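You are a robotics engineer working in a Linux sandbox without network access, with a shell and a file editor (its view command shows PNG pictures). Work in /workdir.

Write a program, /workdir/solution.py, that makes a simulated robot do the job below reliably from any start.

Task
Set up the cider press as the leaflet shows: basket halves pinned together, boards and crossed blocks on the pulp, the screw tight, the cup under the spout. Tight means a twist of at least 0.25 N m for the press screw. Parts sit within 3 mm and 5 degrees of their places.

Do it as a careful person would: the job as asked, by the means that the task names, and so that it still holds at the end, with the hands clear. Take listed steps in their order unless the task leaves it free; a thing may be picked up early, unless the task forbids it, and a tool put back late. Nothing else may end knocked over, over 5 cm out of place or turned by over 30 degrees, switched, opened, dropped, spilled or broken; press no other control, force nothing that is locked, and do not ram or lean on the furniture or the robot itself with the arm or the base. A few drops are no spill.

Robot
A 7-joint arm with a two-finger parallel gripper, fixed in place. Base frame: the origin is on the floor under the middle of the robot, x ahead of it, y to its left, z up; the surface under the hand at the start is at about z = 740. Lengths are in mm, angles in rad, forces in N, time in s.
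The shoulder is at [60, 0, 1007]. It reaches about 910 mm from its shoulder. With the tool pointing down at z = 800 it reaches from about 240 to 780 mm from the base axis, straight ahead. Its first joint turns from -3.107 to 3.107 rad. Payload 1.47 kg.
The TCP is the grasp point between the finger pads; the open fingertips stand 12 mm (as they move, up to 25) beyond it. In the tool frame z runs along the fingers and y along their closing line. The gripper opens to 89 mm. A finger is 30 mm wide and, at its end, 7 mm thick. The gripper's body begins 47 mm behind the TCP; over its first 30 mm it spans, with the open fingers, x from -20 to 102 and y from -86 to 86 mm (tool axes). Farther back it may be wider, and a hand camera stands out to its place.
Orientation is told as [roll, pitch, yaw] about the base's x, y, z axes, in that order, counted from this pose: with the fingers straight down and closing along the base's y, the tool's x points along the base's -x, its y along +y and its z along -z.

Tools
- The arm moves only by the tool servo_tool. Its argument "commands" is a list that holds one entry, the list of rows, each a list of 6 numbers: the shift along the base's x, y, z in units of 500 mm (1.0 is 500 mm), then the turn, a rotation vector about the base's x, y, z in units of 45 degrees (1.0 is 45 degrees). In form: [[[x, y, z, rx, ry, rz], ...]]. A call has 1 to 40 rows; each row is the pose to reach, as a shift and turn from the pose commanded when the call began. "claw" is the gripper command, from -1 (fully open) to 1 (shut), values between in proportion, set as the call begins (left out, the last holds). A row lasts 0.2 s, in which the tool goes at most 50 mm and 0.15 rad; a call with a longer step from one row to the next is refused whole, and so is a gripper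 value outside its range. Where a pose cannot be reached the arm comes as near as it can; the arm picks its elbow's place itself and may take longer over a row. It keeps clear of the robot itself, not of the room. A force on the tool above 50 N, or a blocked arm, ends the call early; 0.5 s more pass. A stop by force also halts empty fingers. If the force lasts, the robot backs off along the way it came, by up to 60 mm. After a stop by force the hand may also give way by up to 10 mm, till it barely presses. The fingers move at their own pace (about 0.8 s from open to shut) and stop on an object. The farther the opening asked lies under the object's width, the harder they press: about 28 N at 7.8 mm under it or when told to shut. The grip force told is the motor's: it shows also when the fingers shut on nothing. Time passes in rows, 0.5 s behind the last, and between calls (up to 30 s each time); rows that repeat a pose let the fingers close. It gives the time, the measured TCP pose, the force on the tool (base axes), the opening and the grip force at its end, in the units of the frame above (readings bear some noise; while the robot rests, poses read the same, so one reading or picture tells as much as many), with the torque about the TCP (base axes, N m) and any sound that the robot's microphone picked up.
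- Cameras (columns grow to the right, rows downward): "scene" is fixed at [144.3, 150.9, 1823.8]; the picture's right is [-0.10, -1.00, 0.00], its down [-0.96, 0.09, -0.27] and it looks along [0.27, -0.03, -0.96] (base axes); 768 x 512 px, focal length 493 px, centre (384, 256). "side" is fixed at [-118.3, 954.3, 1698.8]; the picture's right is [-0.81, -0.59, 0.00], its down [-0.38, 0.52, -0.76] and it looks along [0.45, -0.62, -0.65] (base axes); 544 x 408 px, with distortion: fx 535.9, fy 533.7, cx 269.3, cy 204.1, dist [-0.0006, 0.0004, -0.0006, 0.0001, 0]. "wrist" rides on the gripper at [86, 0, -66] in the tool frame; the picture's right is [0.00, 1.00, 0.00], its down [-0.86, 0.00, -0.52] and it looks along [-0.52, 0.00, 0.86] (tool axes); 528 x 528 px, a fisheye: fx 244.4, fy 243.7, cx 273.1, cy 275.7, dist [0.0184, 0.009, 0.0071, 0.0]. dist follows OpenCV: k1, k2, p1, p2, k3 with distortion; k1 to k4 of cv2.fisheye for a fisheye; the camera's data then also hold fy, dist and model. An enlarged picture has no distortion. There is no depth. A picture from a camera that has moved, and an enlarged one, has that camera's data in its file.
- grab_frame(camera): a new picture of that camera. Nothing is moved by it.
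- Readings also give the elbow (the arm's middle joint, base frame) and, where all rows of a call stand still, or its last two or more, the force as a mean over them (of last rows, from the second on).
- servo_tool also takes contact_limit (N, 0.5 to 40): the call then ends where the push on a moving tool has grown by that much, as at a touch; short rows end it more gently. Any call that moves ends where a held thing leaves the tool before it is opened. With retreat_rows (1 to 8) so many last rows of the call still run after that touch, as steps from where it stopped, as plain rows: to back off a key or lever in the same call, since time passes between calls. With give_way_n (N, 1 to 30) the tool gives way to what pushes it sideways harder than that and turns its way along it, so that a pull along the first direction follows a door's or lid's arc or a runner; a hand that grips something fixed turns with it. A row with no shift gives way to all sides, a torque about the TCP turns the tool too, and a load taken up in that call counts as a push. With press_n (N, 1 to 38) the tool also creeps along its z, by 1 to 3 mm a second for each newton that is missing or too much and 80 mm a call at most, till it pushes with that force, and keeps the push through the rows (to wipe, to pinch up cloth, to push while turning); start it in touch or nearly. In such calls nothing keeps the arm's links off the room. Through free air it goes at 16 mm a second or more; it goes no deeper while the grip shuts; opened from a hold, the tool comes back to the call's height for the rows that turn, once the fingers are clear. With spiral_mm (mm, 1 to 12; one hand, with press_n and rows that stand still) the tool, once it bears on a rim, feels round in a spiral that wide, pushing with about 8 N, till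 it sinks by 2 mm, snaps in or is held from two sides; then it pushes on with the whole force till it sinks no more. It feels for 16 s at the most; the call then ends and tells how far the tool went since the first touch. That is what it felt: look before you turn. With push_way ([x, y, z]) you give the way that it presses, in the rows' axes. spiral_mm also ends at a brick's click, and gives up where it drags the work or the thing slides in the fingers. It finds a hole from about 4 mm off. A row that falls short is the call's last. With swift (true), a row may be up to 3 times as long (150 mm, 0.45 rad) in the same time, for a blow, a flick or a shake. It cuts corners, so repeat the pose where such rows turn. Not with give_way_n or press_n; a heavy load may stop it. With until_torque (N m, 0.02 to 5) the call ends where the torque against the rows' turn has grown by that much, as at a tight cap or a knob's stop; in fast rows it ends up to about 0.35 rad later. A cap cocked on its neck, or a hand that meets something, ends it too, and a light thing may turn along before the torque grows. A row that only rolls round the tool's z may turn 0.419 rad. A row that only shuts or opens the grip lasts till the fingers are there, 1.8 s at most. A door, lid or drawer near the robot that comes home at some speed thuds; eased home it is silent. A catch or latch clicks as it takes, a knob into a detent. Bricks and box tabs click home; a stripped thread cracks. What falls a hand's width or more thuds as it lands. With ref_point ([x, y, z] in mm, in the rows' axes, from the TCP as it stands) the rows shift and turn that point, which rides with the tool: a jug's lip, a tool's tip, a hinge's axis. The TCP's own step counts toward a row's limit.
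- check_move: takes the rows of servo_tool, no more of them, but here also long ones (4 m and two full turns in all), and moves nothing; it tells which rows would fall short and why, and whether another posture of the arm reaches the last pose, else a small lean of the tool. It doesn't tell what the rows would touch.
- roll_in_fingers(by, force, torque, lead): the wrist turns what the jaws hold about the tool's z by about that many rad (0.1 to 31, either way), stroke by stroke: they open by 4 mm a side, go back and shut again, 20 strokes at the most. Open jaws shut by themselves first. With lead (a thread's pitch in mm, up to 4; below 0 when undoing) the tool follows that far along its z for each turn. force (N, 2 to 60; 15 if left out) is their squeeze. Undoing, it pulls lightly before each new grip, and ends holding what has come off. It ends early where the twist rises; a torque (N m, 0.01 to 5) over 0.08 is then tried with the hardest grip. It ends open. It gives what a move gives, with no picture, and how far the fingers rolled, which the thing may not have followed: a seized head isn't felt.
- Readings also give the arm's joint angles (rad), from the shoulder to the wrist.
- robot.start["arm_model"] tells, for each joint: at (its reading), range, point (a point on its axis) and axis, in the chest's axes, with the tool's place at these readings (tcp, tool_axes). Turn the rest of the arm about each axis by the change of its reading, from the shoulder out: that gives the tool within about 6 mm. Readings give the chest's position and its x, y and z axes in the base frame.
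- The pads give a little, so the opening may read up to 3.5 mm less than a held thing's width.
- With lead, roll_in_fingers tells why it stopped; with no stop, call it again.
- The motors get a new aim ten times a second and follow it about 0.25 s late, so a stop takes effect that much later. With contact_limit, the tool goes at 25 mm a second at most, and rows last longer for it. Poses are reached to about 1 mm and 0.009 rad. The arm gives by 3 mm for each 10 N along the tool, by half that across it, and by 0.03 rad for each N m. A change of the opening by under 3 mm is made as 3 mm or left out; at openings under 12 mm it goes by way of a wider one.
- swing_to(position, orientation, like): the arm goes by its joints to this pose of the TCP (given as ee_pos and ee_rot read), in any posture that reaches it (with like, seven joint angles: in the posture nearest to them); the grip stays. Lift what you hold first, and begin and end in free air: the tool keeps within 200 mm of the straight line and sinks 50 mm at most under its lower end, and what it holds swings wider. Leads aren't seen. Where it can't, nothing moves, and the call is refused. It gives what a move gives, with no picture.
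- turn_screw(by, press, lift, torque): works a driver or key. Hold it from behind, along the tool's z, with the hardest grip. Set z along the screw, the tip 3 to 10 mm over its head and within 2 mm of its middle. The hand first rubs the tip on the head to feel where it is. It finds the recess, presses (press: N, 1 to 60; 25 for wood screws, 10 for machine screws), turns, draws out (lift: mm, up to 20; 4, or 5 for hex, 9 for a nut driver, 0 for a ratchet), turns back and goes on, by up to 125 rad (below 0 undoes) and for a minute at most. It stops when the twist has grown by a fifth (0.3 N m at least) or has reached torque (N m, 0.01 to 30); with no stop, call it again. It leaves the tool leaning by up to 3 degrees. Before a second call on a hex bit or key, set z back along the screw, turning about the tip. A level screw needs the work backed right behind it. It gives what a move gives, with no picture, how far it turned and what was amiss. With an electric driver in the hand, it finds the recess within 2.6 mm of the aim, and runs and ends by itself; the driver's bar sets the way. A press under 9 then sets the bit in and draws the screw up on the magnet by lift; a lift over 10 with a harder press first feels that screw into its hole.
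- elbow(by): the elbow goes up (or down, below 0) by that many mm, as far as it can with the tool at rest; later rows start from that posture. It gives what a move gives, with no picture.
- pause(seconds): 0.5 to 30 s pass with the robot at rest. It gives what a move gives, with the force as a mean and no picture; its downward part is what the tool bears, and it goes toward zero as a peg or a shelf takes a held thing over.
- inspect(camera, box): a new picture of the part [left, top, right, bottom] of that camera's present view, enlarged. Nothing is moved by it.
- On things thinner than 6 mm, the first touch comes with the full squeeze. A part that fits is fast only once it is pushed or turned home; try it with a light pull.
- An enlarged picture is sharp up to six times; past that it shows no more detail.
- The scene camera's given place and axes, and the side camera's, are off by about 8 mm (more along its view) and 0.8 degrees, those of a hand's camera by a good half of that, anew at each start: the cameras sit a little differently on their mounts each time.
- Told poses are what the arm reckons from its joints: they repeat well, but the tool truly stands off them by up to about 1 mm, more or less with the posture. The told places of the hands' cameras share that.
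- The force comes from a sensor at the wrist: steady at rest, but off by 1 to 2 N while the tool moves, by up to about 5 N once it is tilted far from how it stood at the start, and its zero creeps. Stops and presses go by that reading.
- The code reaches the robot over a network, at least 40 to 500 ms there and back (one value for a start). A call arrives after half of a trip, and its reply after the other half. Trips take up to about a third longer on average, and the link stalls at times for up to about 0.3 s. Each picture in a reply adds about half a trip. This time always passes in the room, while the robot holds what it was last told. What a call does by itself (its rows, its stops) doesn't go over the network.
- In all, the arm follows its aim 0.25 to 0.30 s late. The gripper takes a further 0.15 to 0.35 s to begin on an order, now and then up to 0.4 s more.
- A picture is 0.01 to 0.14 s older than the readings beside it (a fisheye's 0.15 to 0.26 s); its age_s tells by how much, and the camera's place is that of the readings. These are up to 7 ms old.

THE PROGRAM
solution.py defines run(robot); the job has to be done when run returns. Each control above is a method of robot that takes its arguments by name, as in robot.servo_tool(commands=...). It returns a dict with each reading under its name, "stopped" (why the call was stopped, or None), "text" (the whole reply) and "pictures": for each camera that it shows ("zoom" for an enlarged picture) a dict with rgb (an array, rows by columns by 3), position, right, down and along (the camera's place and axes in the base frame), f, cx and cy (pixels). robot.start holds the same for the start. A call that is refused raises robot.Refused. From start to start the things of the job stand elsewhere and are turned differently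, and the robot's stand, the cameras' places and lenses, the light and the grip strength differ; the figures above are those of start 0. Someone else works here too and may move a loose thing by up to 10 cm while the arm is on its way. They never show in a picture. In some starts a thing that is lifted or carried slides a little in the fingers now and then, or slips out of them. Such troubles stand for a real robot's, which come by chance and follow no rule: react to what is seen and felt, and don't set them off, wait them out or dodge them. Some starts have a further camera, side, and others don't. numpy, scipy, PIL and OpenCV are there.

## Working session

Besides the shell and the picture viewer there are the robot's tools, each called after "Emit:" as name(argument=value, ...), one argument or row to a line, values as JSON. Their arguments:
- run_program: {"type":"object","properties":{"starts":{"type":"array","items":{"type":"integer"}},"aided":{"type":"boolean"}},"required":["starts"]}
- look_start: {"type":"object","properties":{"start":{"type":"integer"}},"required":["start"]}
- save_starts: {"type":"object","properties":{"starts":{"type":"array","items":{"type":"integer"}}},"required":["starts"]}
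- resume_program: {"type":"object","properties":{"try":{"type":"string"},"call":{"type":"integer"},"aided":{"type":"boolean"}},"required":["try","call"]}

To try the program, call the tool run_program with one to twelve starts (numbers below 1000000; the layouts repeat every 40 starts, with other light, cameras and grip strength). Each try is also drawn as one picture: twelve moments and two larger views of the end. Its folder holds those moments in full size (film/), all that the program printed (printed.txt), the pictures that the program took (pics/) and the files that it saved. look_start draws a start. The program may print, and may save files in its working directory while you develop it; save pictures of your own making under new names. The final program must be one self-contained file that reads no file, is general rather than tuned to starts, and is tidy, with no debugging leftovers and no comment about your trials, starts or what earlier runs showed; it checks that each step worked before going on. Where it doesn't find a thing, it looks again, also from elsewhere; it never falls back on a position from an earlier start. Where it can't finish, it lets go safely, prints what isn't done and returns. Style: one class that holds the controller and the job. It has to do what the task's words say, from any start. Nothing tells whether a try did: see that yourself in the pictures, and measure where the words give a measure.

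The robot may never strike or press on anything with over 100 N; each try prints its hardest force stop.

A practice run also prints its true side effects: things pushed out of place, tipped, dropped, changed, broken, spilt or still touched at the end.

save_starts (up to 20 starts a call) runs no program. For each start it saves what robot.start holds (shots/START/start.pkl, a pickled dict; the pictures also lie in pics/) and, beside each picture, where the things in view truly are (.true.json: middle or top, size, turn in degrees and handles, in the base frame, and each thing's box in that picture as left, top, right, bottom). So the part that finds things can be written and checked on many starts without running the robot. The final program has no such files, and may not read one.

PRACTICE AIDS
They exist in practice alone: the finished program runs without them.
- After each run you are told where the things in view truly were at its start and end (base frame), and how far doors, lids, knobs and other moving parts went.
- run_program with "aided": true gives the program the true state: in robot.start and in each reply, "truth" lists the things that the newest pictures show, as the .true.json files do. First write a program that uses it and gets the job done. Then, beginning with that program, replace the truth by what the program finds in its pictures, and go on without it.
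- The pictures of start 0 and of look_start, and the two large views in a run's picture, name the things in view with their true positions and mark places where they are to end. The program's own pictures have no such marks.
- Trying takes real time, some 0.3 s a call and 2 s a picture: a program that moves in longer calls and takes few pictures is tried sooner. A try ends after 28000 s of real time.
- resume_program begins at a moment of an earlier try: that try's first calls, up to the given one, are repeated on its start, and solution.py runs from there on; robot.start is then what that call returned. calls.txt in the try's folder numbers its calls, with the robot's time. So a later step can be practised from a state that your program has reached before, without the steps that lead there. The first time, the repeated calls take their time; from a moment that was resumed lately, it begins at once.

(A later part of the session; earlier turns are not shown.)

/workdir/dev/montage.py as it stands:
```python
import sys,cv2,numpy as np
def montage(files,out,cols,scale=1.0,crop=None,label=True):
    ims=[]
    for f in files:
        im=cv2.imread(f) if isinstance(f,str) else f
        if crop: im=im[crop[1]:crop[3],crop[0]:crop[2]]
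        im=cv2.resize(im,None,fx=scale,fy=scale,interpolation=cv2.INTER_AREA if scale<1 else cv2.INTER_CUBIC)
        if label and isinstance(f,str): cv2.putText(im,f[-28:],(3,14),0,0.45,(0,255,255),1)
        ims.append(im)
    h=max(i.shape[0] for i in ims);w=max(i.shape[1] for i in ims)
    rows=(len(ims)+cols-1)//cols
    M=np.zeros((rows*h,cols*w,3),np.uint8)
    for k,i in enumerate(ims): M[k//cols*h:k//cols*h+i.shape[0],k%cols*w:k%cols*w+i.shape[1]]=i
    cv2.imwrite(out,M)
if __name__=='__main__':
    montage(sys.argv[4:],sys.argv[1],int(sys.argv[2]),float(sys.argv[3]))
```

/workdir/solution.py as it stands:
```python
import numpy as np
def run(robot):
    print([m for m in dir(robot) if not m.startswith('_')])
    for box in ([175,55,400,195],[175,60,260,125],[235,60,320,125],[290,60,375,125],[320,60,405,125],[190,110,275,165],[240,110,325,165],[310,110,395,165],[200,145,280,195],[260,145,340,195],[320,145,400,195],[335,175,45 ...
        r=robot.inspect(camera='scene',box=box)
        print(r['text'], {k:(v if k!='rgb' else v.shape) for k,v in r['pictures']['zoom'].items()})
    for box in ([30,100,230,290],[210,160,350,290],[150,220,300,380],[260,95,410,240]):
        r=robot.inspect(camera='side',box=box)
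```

View /tmp/m1.png

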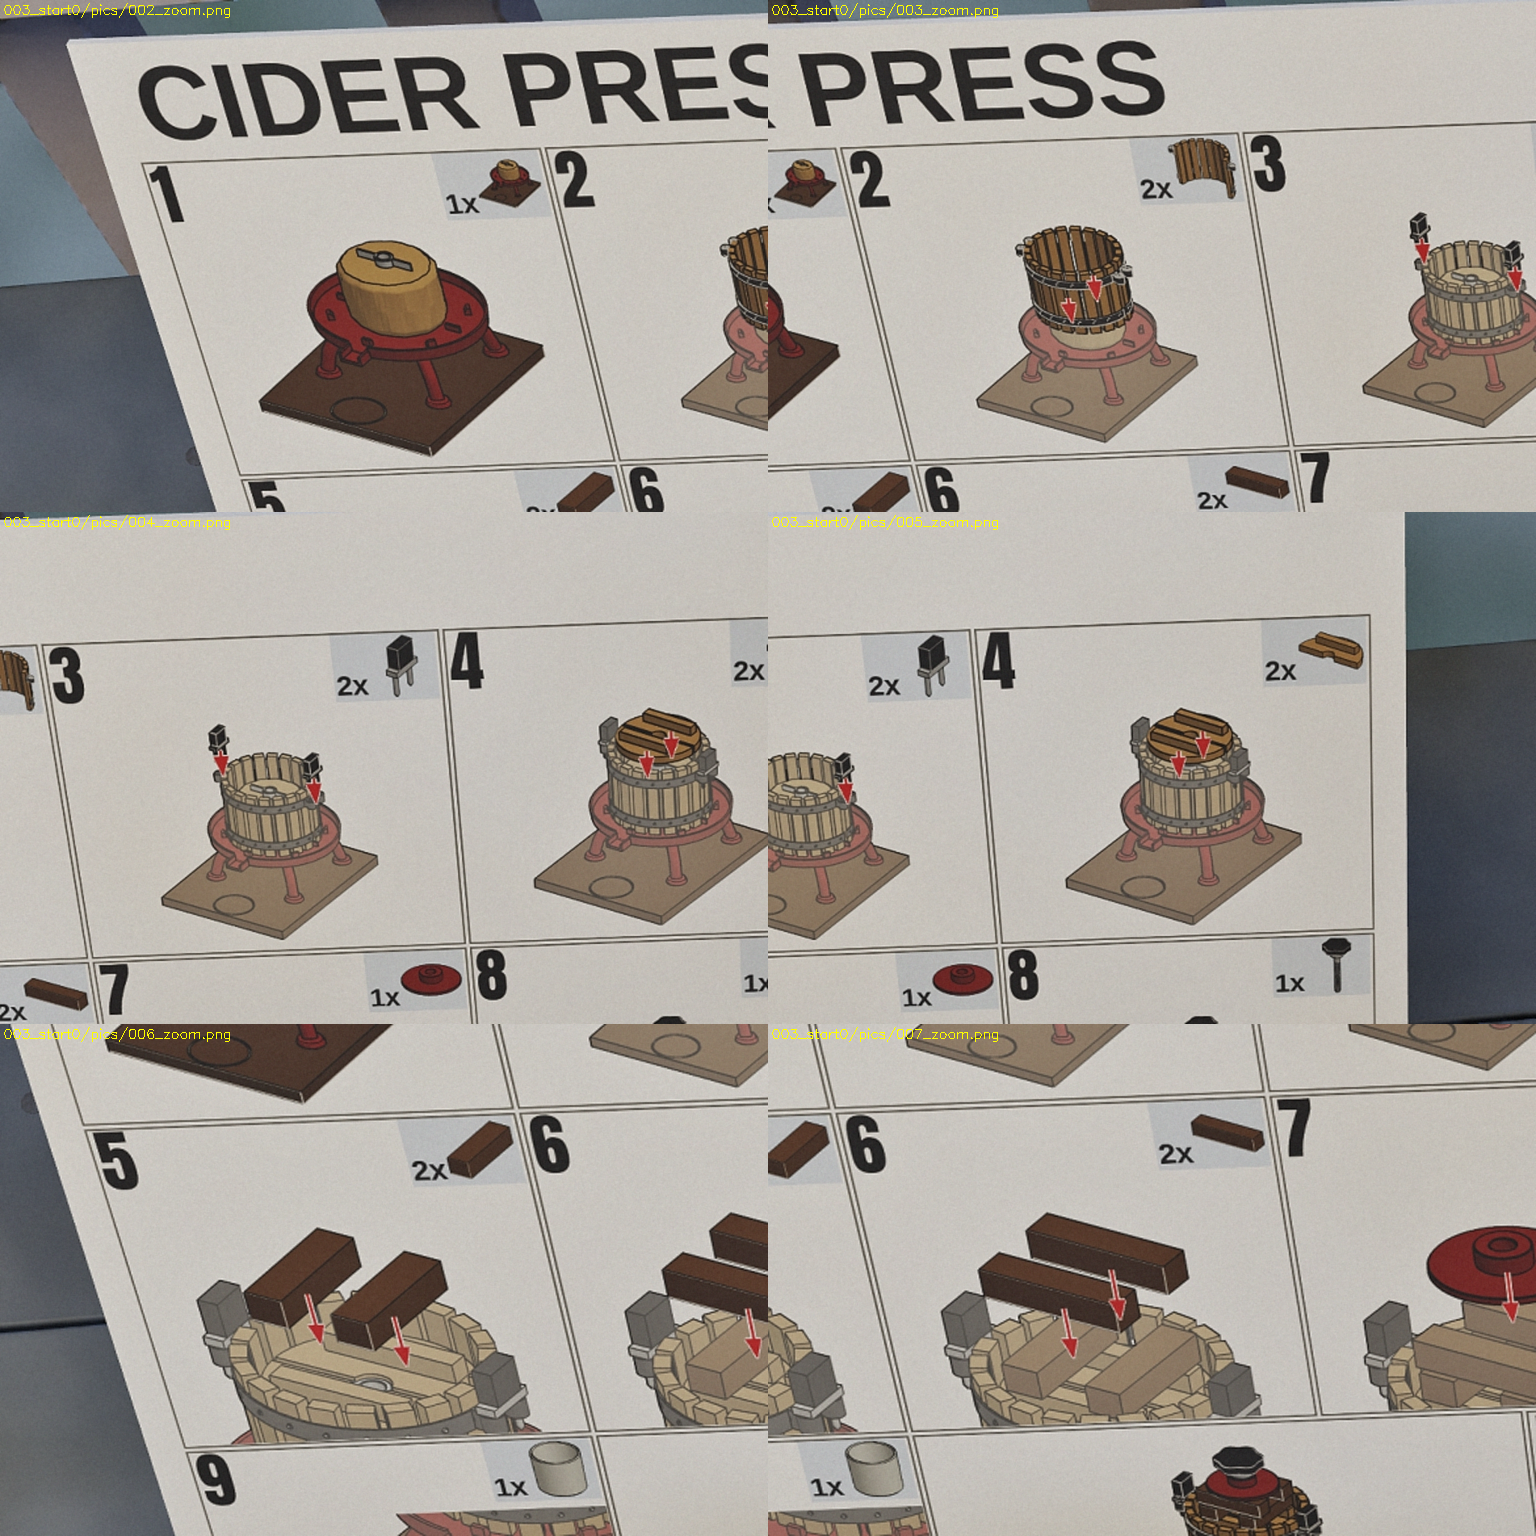

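View /tmp/m2.png

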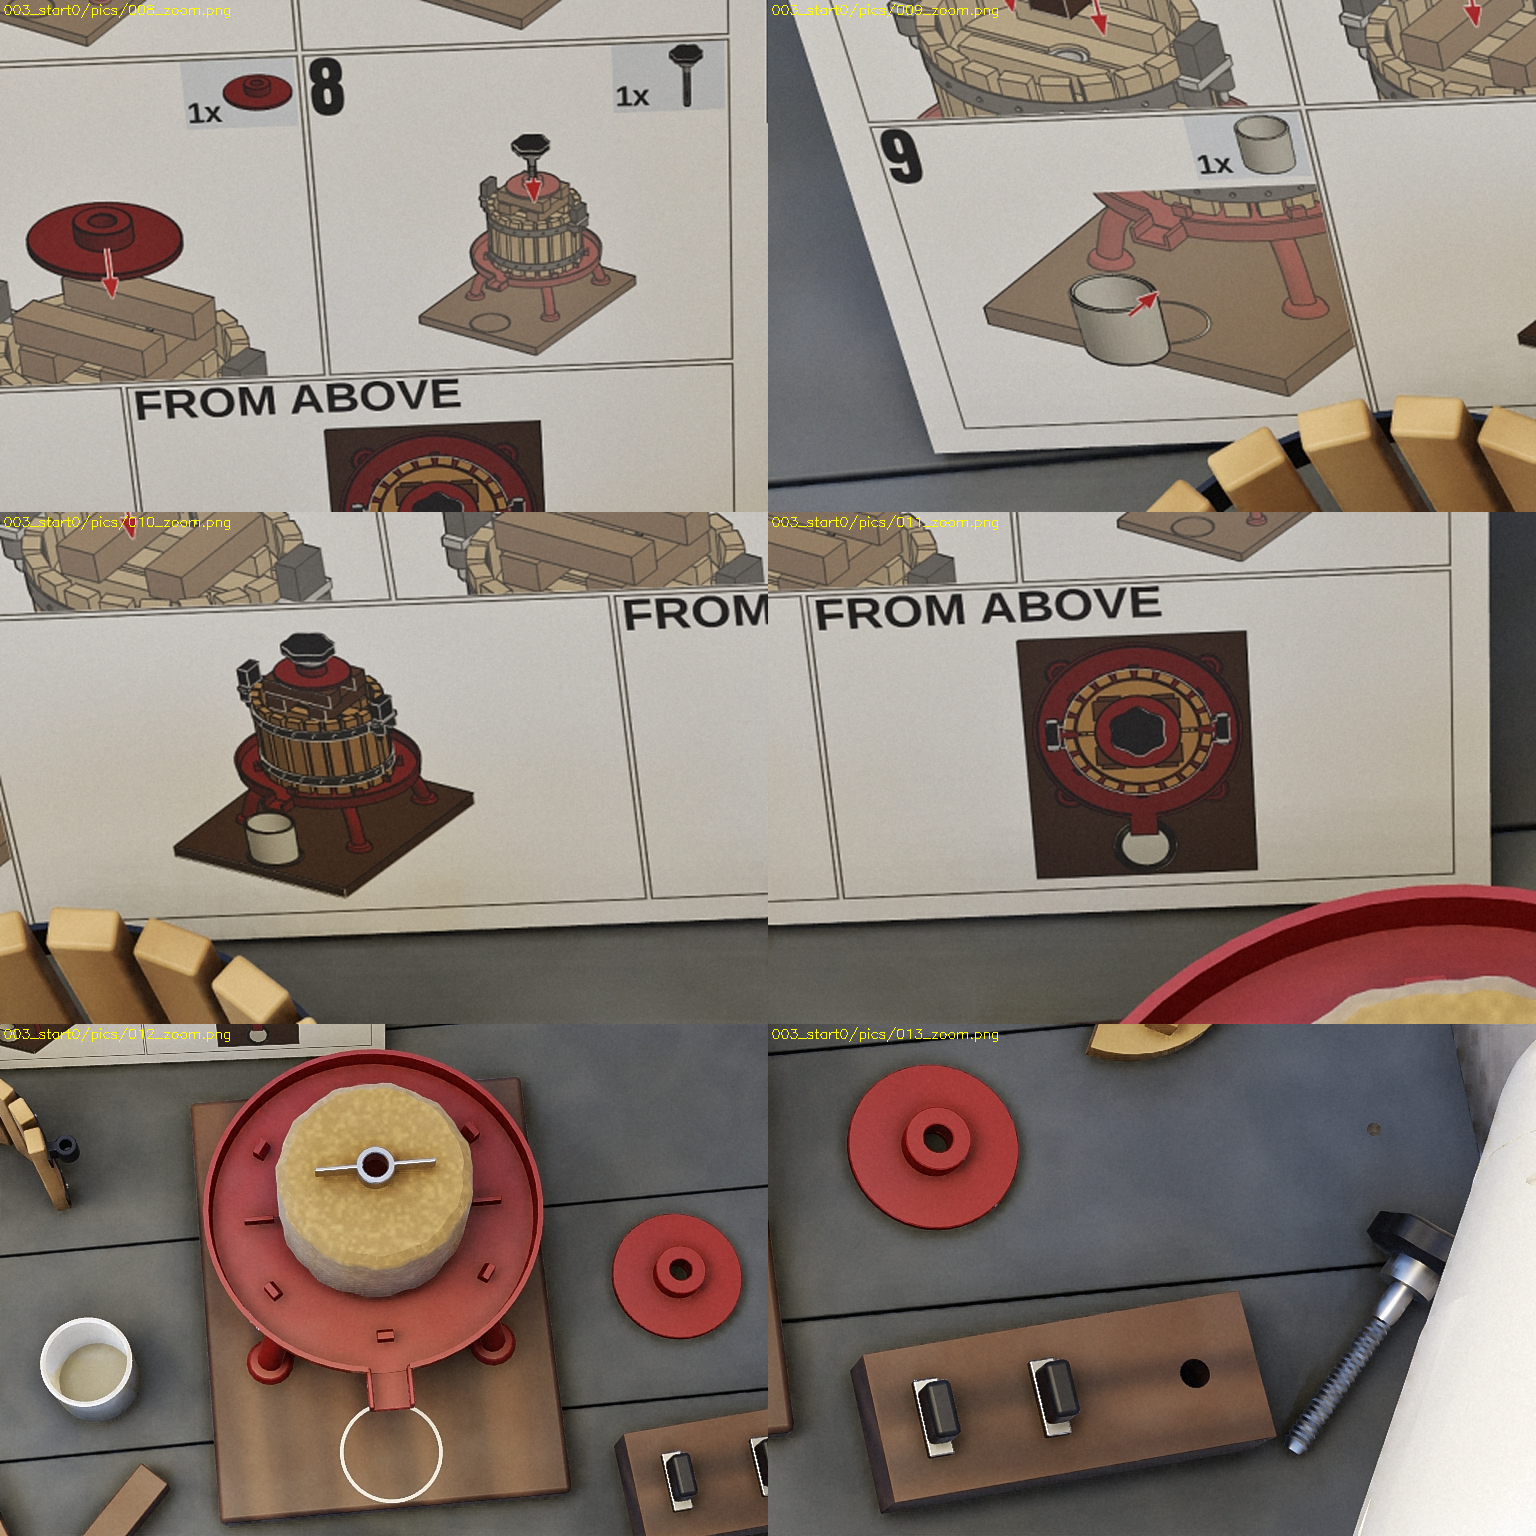

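```bash
cd /workdir; python3 dev/montage.py /tmp/m1.png 2 1 runs/003_start0/pics/0{14,15,17,18,20}_zoom.png; cat > dev/stats.py <<'E'
import json,pickle,numpy as np
for s in range(40):
    th={}
    for c in ('scene','wrist','side'):
        try: t=json.load(open(f'shots/{s}/pics/000_{c}.true.json'))['things']
        except: continue
        for o in t: th[(o['name'],tuple(o['centre']))]=o
    d=pickle.load(open(f'shots/{s}/start.pkl','rb'))
    st=[o for o in th.values() if o['name']=='press stand'][0]
    sc=[o for o in th.values() if o['name']=='press screw']
    rk=[o for o in th.values() if o['name']=='pin rack']
    print(s,len(th),'stand',st['centre'],st['yaw'],st['size'],'screw',[(o['centre'],o['yaw'],o['tilt']) for o in sc],'rack',[(o['centre'][:2],o['yaw']) for o in rk],'chest',d['chest position'],list(d['pictures'])[2:], d['ee_pos'], d['ee_rot'])
E
python3 dev/stats.py
```

```text
0 15 stand [441.0, 106.0, 824.0] -90.0 [220.0, 280.0, 169.0] screw [([315.0, -277.0, 758.0], 84.0, 78)] rack [([301.0, -127.0], -86.0)] chest [-0.1, 0.0, 1006.9] ['side'] [441.9, -239.5, 1073.0] [0.0, 0.0, 0.0]
1 15 stand [398.0, 430.0, 824.0] -48.0 [220.0, 280.0, 169.0] screw [([501.0, 45.0, 801.0], -54.0, 0)] rack [([466.0, 94.0], -54.0)] chest [0.1, 0.1, 1006.8] ['side'] [442.1, 299.5, 1039.4] [0.0, 0.0, -0.002]
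2 16 stand [548.0, 18.0, 824.0] -91.0 [220.0, 280.0, 169.0] screw [([319.0, -20.0, 758.0], -112.0, 78)] rack [] chest [-0.1, -0.2, 1007.1] ['side'] [421.1, 258.1, 1031.7] [0.0, 0.002, -0.003]
3 15 stand [308.0, 516.0, 824.0] -46.0 [220.0, 280.0, 169.0] screw [([455.0, 141.0, 801.0], -47.0, 0)] rack [([414.0, 185.0], -47.0)] chest [0.1, 0.1, 1007.0] ['side'] [455.3, 217.2, 1106.4] [0.0, 0.0, -0.002]
4 16 stand [486.0, 107.0, 824.0] -101.0 [220.0, 280.0, 169.0] screw [([295.0, -199.0, 801.0], -87.0, 0)] rack [] chest [-0.2, 0.1, 1006.8] ['side'] [352.9, 299.7, 1097.1] [0.002, -0.002, 0.002]
5 15 stand [546.0, 37.0, 824.0] -89.0 [220.0, 280.0, 169.0] screw [([363.0, -252.0, 801.0], -91.0, 0)] rack [([364.0, -192.0], -91.0)] chest [0.0, 0.2, 1006.7] ['side'] [407.8, 48.3, 1085.5] [0.0, 0.0, 0.0]
6 15 stand [558.0, 41.0, 824.0] -88.0 [220.0, 280.0, 169.0] screw [([398.0, -348.0, 758.0], 62.0, 78)] rack [([403.0, -219.0], -89.0)] chest [0.1, 0.1, 1007.2] ['side'] [392.2, -146.1, 1122.0] [0.002, 0.0, -0.002]
7 15 stand [647.0, 56.0, 824.0] -88.0 [220.0, 280.0, 169.0] screw [([705.0, -94.0, 765.0], 124.0, 87)] rack [([435.0, -211.0], -87.0)] chest [-0.2, 0.0, 1006.9] ['side'] [274.5, -266.3, 1114.1] [0.0, 0.0, 0.0]
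8 16 stand [373.0, 436.0, 824.0] -40.0 [220.0, 280.0, 169.0] screw [([584.0, 98.0, 758.0], 5.0, 78)] rack [] chest [0.0, -0.1, 1006.9] ['side'] [49.3, 431.4, 1044.4] [0.0, 0.0, 0.0]
9 16 stand [407.0, 477.0, 824.0] -45.0 [220.0, 280.0, 169.0] screw [([551.0, 97.0, 801.0], -51.0, 0)] rack [] chest [-0.1, -0.1, 1007.0] ['side'] [-42.0, 446.0, 1034.0] [0.002, 0.0, -0.002]
10 15 stand [381.0, 523.0, 824.0] -43.0 [220.0, 280.0, 169.0] screw [([556.0, 156.0, 758.0], 76.0, 78)] rack [([420.0, 216.0], -44.0)] chest [0.2, -0.1, 1007.1] ['side'] [371.9, 135.4, 1074.9] [-0.002, 0.0, -0.001]
11 15 stand [486.0, 71.0, 824.0] -90.0 [220.0, 280.0, 169.0] screw [([305.0, -343.0, 758.0], 139.0, 78)] rack [([312.0, -166.0], -97.0)] chest [0.1, 0.0, 1007.0] ['side'] [382.1, 85.7, 1098.8] [0.0, 0.0, 0.0]
12 15 stand [437.0, 507.0, 824.0] -51.0 [220.0, 280.0, 169.0] screw [([540.0, 140.0, 801.0], -48.0, 0)] rack [([499.0, 184.0], -48.0)] chest [0.0, 0.1, 1007.0] ['side'] [279.0, 375.9, 1095.6] [0.0, 0.0, 0.0]
13 15 stand [325.0, 515.0, 824.0] -37.0 [220.0, 280.0, 169.0] screw [([457.0, 103.0, 758.0], 146.0, 79)] rack [([361.0, 219.0], -45.0)] chest [0.2, -0.1, 1007.0] ['side'] [327.4, 327.2, 1130.1] [0.0, -0.002, 0.0]
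14 15 stand [427.0, 400.0, 824.0] -46.0 [220.0, 280.0, 169.0] screw [([311.0, 162.0, 751.0], -174.0, 72)] rack [([460.0, 102.0], -38.0)] chest [0.0, 0.1, 1007.0] ['side'] [386.1, 44.0, 1098.2] [0.0, 0.0, -0.002]
15 15 stand [369.0, 443.0, 824.0] -45.0 [220.0, 280.0, 169.0] screw [([592.0, 142.0, 758.0], 5.0, 78)] rack [] chest [0.1, 0.1, 1007.1] ['side'] [181.2, 448.0, 1053.5] [0.0, 0.0, 0.0]
16 15 stand [301.0, 513.0, 824.0] -45.0 [220.0, 280.0, 169.0] screw [([540.0, 488.0, 758.0], 73.0, 78)] rack [([379.0, 181.0], -35.0)] chest [-0.1, 0.0, 1006.9] ['side'] [448.8, 269.2, 1065.9] [0.0, 0.0, -0.002]
17 15 stand [466.0, 456.0, 824.0] -42.0 [220.0, 280.0, 169.0] screw [([650.0, 49.0, 758.0], 10.0, 78)] rack [([481.0, 158.0], -47.0)] chest [-0.0, 0.0, 1007.0] ['side'] [277.9, 357.9, 1108.1] [0.0, 0.0, -0.002]
18 15 stand [578.0, 183.0, 824.0] -89.0 [220.0, 280.0, 169.0] screw [([383.0, -215.0, 758.0], -89.0, 78)] rack [([374.0, -49.0], -90.0)] chest [-0.1, 0.1, 1007.1] ['side'] [409.0, 198.1, 1057.1] [-0.002, 0.0, 0.001]
19 15 stand [353.0, 485.0, 824.0] -39.0 [220.0, 280.0, 169.0] screw [([453.0, 97.0, 801.0], -53.0, 0)] rack [([417.0, 145.0], -53.0)] chest [-0.1, 0.1, 1006.8] ['side'] [464.6, 62.2, 1082.8] [0.0, 0.0, 0.0]
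20 15 stand [433.0, 486.0, 824.0] -48.0 [220.0, 280.0, 169.0] screw [([327.0, 315.0, 758.0], 43.0, 78)] rack [([448.0, 156.0], -43.0)] chest [0.1, 0.0, 1007.1] ['side'] [367.4, 135.7, 1076.0] [0.0, -0.002, 0.0]
21 15 stand [475.0, 100.0, 824.0] -90.0 [220.0, 280.0, 169.0] screw [([449.0, -184.0, 758.0], 104.0, 78)] rack [([287.0, -121.0], -93.0)] chest [0.2, -0.2, 1006.9] ['side'] [389.4, 36.8, 1129.4] [0.0, 0.003, -0.002]
22 16 stand [482.0, 70.0, 824.0] -89.0 [220.0, 280.0, 169.0] screw [([480.0, -257.0, 758.0], -6.0, 78)] rack [] chest [0.0, -0.1, 1007.1] ['side'] [299.4, 295.8, 1051.9] [0.0, 0.0, -0.004]
23 14 stand [329.0, 561.0, 824.0] -37.0 [220.0, 280.0, 169.0] screw [([491.0, 146.0, 758.0], -113.0, 78)] rack [] chest [0.0, -0.1, 1007.1] ['side'] [-72.3, 391.5, 1045.8] [0.0, 0.0, 0.002]
24 14 stand [475.0, 0.0, 824.0] -90.0 [220.0, 280.0, 169.0] screw [([293.0, -374.0, 758.0], 62.0, 78)] rack [] chest [-0.1, 0.0, 1007.0] ['side'] [413.5, 138.3, 1136.9] [0.0, -0.004, -0.002]
25 15 stand [536.0, 196.0, 824.0] -85.0 [220.0, 280.0, 169.0] screw [([334.0, -122.0, 801.0], -103.0, 0)] rack [] chest [-0.1, 0.0, 1007.0] ['side'] [336.5, 414.7, 1132.3] [0.0, 0.0, 0.0]
26 15 stand [483.0, 86.0, 824.0] -92.0 [220.0, 280.0, 169.0] screw [([303.0, -325.0, 757.0], -92.0, 78)] rack [([288.0, -142.0], -89.0)] chest [0.0, -0.1, 1007.1] ['side'] [410.7, 31.8, 1119.6] [0.002, 0.0, 0.0]
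27 16 stand [470.0, 531.0, 824.0] -42.0 [220.0, 280.0, 169.0] screw [([593.0, 117.0, 758.0], 108.0, 78)] rack [] chest [0.1, 0.0, 1007.0] ['side'] [35.2, 512.9, 1065.1] [0.002, 0.0, 0.0]
28 15 stand [280.0, 570.0, 824.0] -41.0 [220.0, 280.0, 169.0] screw [([344.0, 217.0, 801.0], -40.0, 0)] rack [([298.0, 256.0], -40.0)] chest [-0.1, 0.0, 1007.0] ['side'] [13.1, 367.9, 1040.6] [0.0, 0.0, 0.0]
29 15 stand [301.0, 513.0, 824.0] -45.0 [220.0, 280.0, 169.0] screw [([183.0, 352.0, 758.0], 89.0, 78)] rack [([362.0, 195.0], -39.0)] chest [-0.0, 0.1, 1007.1] ['side'] [421.5, 286.7, 1082.8] [0.0, 0.0, -0.002]
30 16 stand [368.0, 493.0, 824.0] -47.0 [220.0, 280.0, 169.0] screw [([432.0, 99.0, 758.0], -76.0, 78)] rack [] chest [-0.0, 0.2, 1007.2] ['side'] [8.4, 487.8, 1059.3] [0.0, 0.0, 0.002]
31 16 stand [475.0, 150.0, 824.0] -90.0 [220.0, 280.0, 169.0] screw [([278.0, -125.0, 801.0], -90.0, 0)] rack [] chest [0.0, -0.0, 1007.1] ['side'] [395.1, 294.2, 1067.2] [0.0, 0.0, 0.0]
32 15 stand [560.0, 123.0, 824.0] 90.0 [220.0, 280.0, 169.0] screw [([333.0, -161.0, 801.0], -106.0, 0)] rack [([349.0, -104.0], -106.0)] chest [0.1, -0.0, 1006.8] ['side'] [299.3, -252.5, 1077.6] [0.0, 0.0, 0.0]
33 15 stand [484.0, 99.0, 824.0] -89.0 [220.0, 280.0, 169.0] screw [([295.0, -247.0, 801.0], -110.0, 0)] rack [([315.0, -190.0], -110.0)] chest [-0.0, 0.2, 1007.0] ['side'] [387.6, -58.2, 1101.0] [0.0, 0.0, 0.0]
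34 15 stand [301.0, 513.0, 824.0] -45.0 [220.0, 280.0, 169.0] screw [([223.0, 326.0, 758.0], -19.0, 78)] rack [([406.0, 191.0], -38.0)] chest [0.1, -0.1, 1006.9] ['side'] [422.9, 292.0, 1066.7] [-0.005, -0.002, -0.002]
35 16 stand [452.0, 90.0, 824.0] -89.0 [220.0, 280.0, 169.0] screw [([309.0, -203.0, 801.0], -91.0, 0)] rack [] chest [0.1, 0.0, 1007.2] ['side'] [267.9, 342.1, 1075.6] [0.0, 0.0, 0.002]
36 15 stand [529.0, 54.0, 824.0] -89.0 [220.0, 280.0, 169.0] screw [([340.0, -331.0, 758.0], 38.0, 78)] rack [([348.0, -171.0], -95.0)] chest [-0.1, 0.1, 1006.9] ['side'] [390.9, 23.7, 1092.5] [0.0, 0.0, -0.002]
37 15 stand [551.0, 185.0, 824.0] -90.0 [220.0, 280.0, 169.0] screw [([343.0, -190.0, 758.0], -152.0, 78)] rack [([349.0, -34.0], -93.0)] chest [-0.1, 0.0, 1007.0] ['side'] [423.0, -156.4, 1129.1] [0.0, 0.0, -0.002]
38 15 stand [491.0, 131.0, 824.0] -85.0 [220.0, 280.0, 169.0] screw [([295.0, 32.0, 758.0], 35.0, 78)] rack [([308.0, -163.0], -91.0)] chest [0.0, -0.1, 1007.0] ['side'] [380.2, -96.8, 1120.3] [0.0, -0.004, 0.002]
39 15 stand [472.0, 78.0, 824.0] -92.0 [220.0, 280.0, 169.0] screw [([284.0, 65.0, 765.0], 13.0, 87)] rack [([292.0, -184.0], -100.0)] chest [0.0, -0.0, 1007.2] ['side'] [464.9, 2.7, 1115.1] [-0.002, -0.002, 0.0]
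```

View /tmp/m1.png

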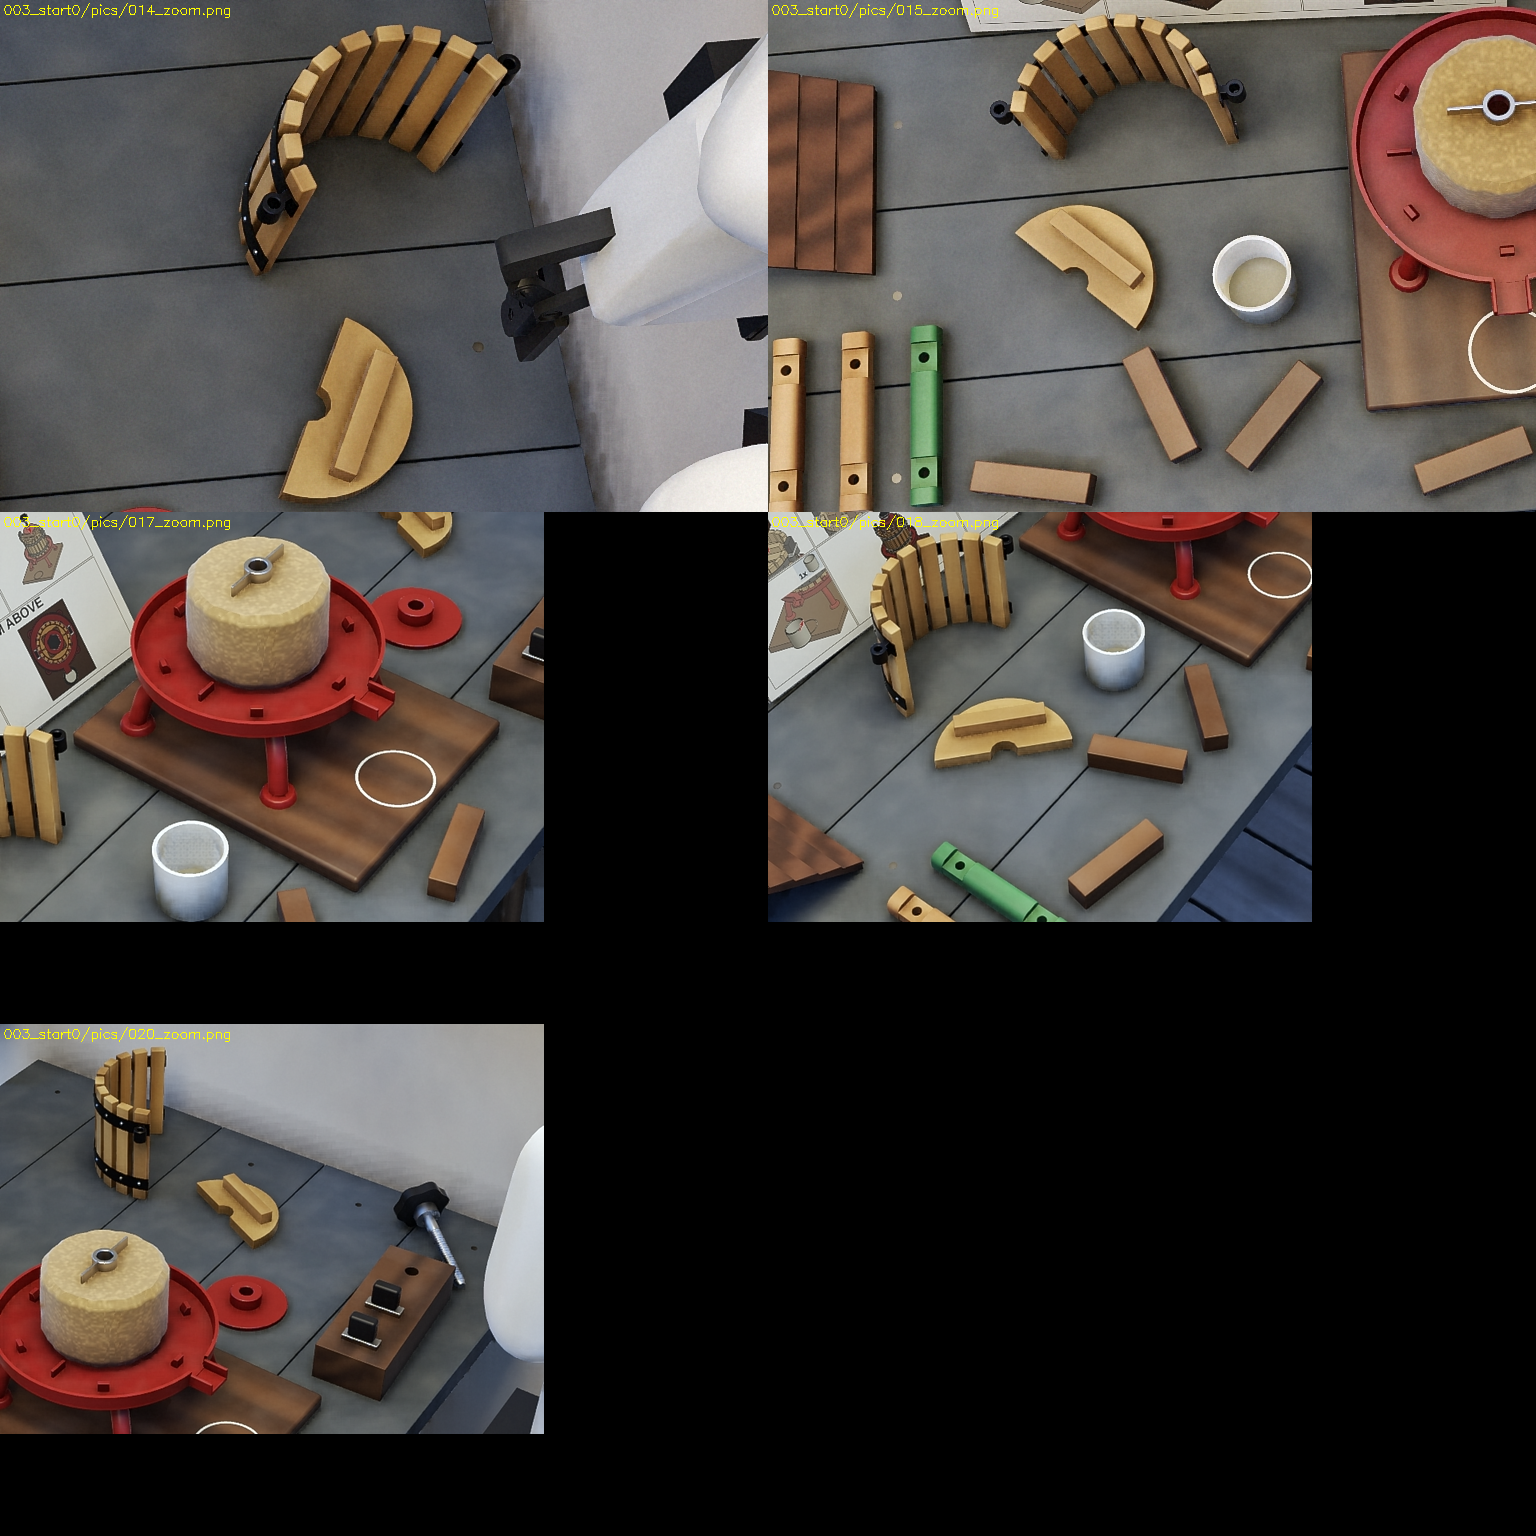

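```bash
cd /workdir; python3 dev/montage.py /tmp/m1.png 2 1 shots/{7,14,16,32,39,27}/pics/000_scene.png; python3 dev/montage.py /tmp/m2.png 3 0.95 shots/{7,14,16,32,39,27,2,3,10}/pics/000_side.png
```

```text
(no output)
```

View /tmp/m1.png

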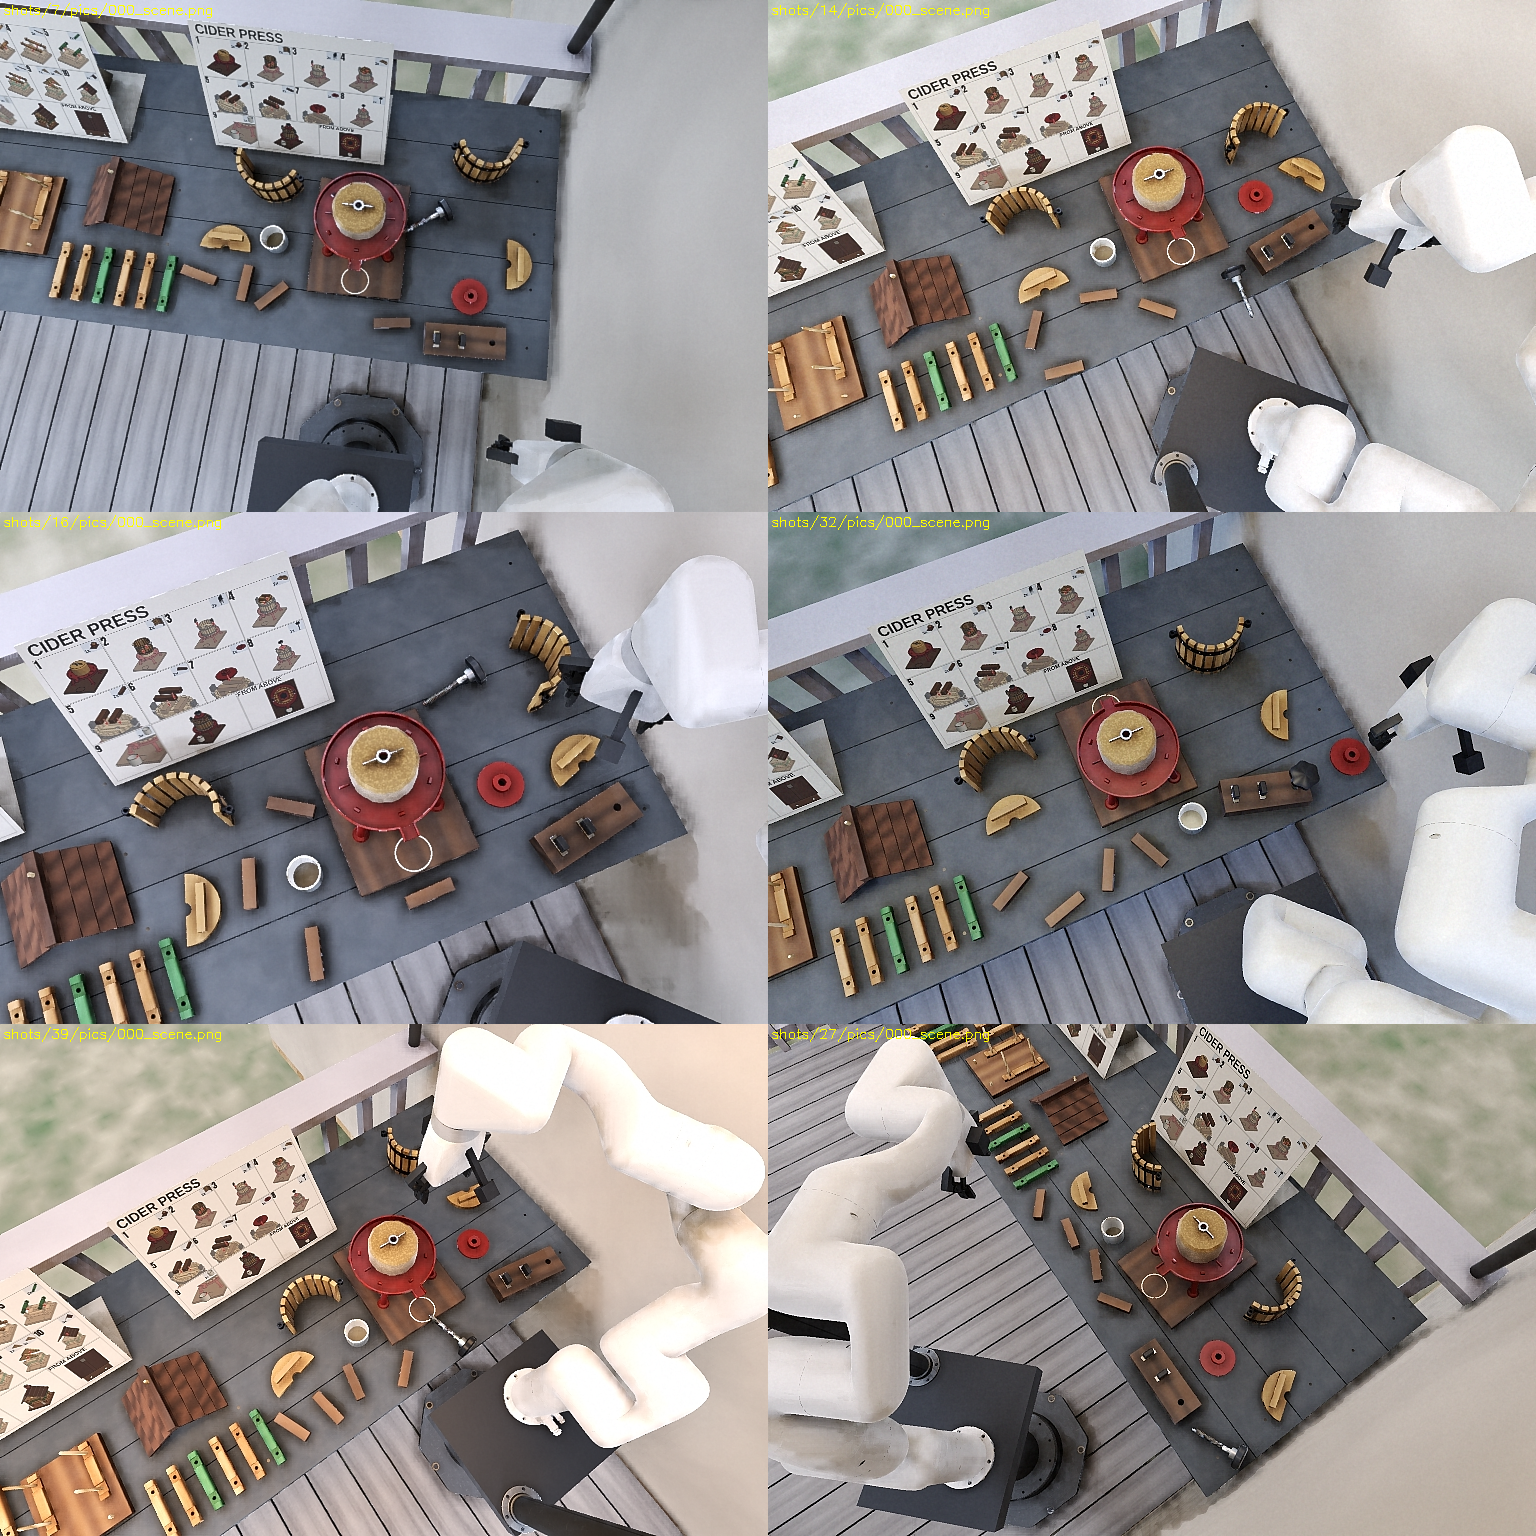

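View /tmp/m2.png

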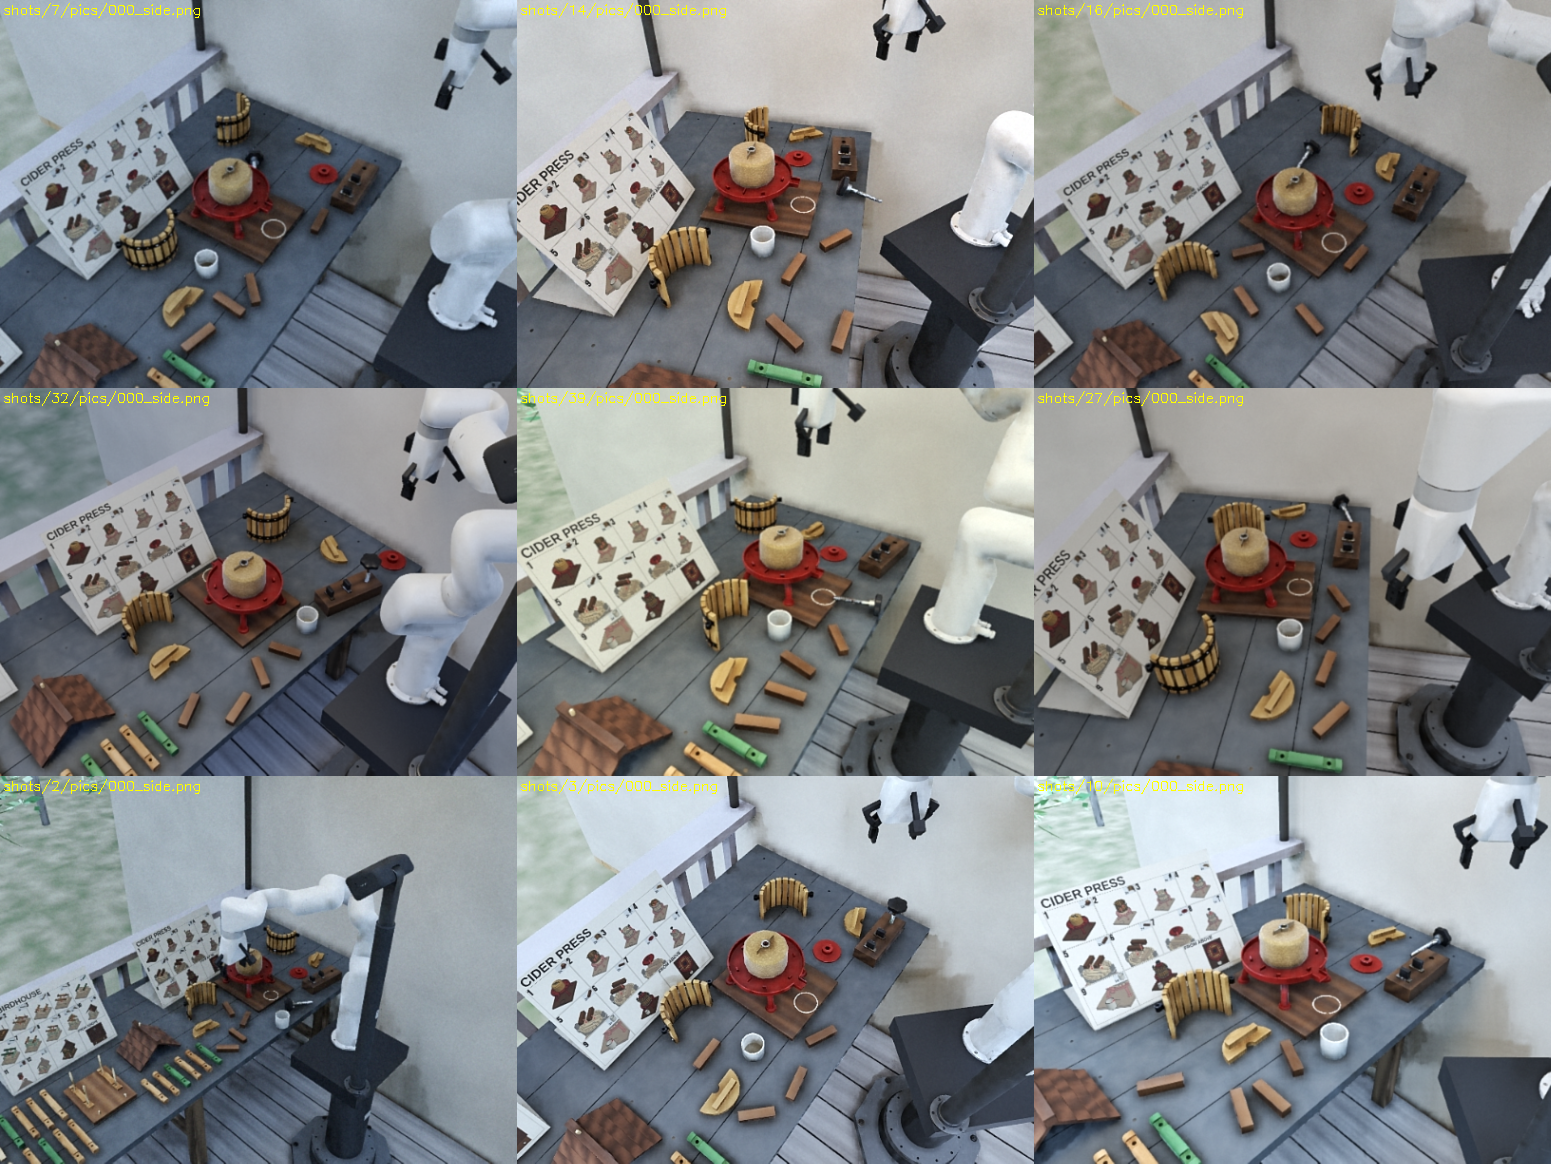

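```bash
cd /workdir; cat > dev/base0.py <<'E'
import numpy as np, pickle, os
from scipy.spatial.transform import Rotation as Rot
R0=np.diag([-1.,1.,-1.])
def rv(v): return Rot.from_rotvec(v).as_matrix()
def Rz(a): return rv([0,0,a])
def Ry(a): return rv([0,a,0])
class B:
    def __init__(s,robot):
        s.r=robot; s.take(robot.start); s.cp,s.cR=s.p.copy(),s.R.copy(); s.log=[]
    def take(s,o):
        if 'ee_pos' in o:
            s.o=o; s.p=np.array(o['ee_pos'],float); s.R=Rot.from_euler('xyz',o['ee_rot']).as_matrix()@R0
        return o
    def rows(s,p,R,step=40,astep=0.13):
        d=np.array(p)-s.cp; w=Rot.from_matrix(R@s.cR.T).as_rotvec()
        n=int(max(1,np.ceil(np.linalg.norm(d)/step),np.ceil(np.linalg.norm(w)/astep)))
        return [list(np.r_[d/500,w/(np.pi/4)]*k/n) for k in range(1,n+1)]
    def move(s,p,R=None,step=40,hold=1,**kw):
        R=s.cR if R is None else R
        rows=s.rows(p,R,step); rows+= [rows[-1]]*hold
        o=s.take(s.r.servo_tool(commands=[rows],**kw))
        s.cp,s.cR=np.array(p,float),R
        if o['stopped']: s.cp,s.cR=s.p.copy(),s.R.copy(); print('STOP',o['stopped'])
        return o
    def snap(s,tag,boxes=(),cam='wrist'):
        o=s.r.grab_frame(camera=cam)
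        s.log.append((tag,'full',s.p,s.R,o['pictures'][cam],s.o['joint angles'],s.o['finger_gap']))
        for b in boxes:
            o=s.r.inspect(camera=cam,box=[int(v) for v in b])
            s.log.append((tag,'zoom',s.p,s.R,o['pictures']['zoom'],s.o['joint angles'],s.o['finger_gap']))
    def view(s,target,yaw,dist,tilt=0.0):
        # camera axis through target; tilt = angle of the camera axis from the vertical
        R=Rz(yaw)@Ry(0.5407-tilt)@R0
        along=R@np.array([-0.5147,0,0.8573])
        return np.array(target)-dist*along-R@np.array([86,0,-66.]),R
    def save(s): pickle.dump(s.log,open('log.pkl','wb'))
E
cat dev/base0.py > solution.py; cat >> solution.py <<'E'
def run(robot):
    b=B(robot); print(os.getcwd())
    o=b.move([400,-100,1100]); print(o['text'], list(o), list(o['pictures']))
    c=[470,106,860]
    def sq(h): return [273-h,276-h,273+h,276+h]
    for yaw,tilt in ((0,0.54),(0,0.0),(1.3,0.54),(2.4,0.54),(1.2,0.2),(0,0.3),(-1.3,0.54),(-2.4,0.54),(-1.2,0.1)):
        p,R=b.view(c,yaw,300,tilt)
        o=b.move(p,R); print(yaw,tilt,np.round(b.p-p,1),np.round(Rot.from_matrix(b.R@R.T).as_rotvec(),4),o['joint angles'],o['ft_force'],o['time'])
        b.snap('stand',[[273-120,276-150,273+120,276+90]])
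    o=robot.inspect(camera='wrist',box=[100,100,200,200]); print(o['text'],{k:v for k,v in o['pictures']['zoom'].items() if k!='rgb'})
    o=robot.grab_frame(camera='wrist'); print(o['text'],list(o),{k:v for k,v in o['pictures']['wrist'].items() if k!='rgb'})
    print(robot.check_move(commands=[[[0,0,0,0,0,0],[1.5,0,0,0,0,0]]]))
    b.save()
E
```

```text
(no output)
```

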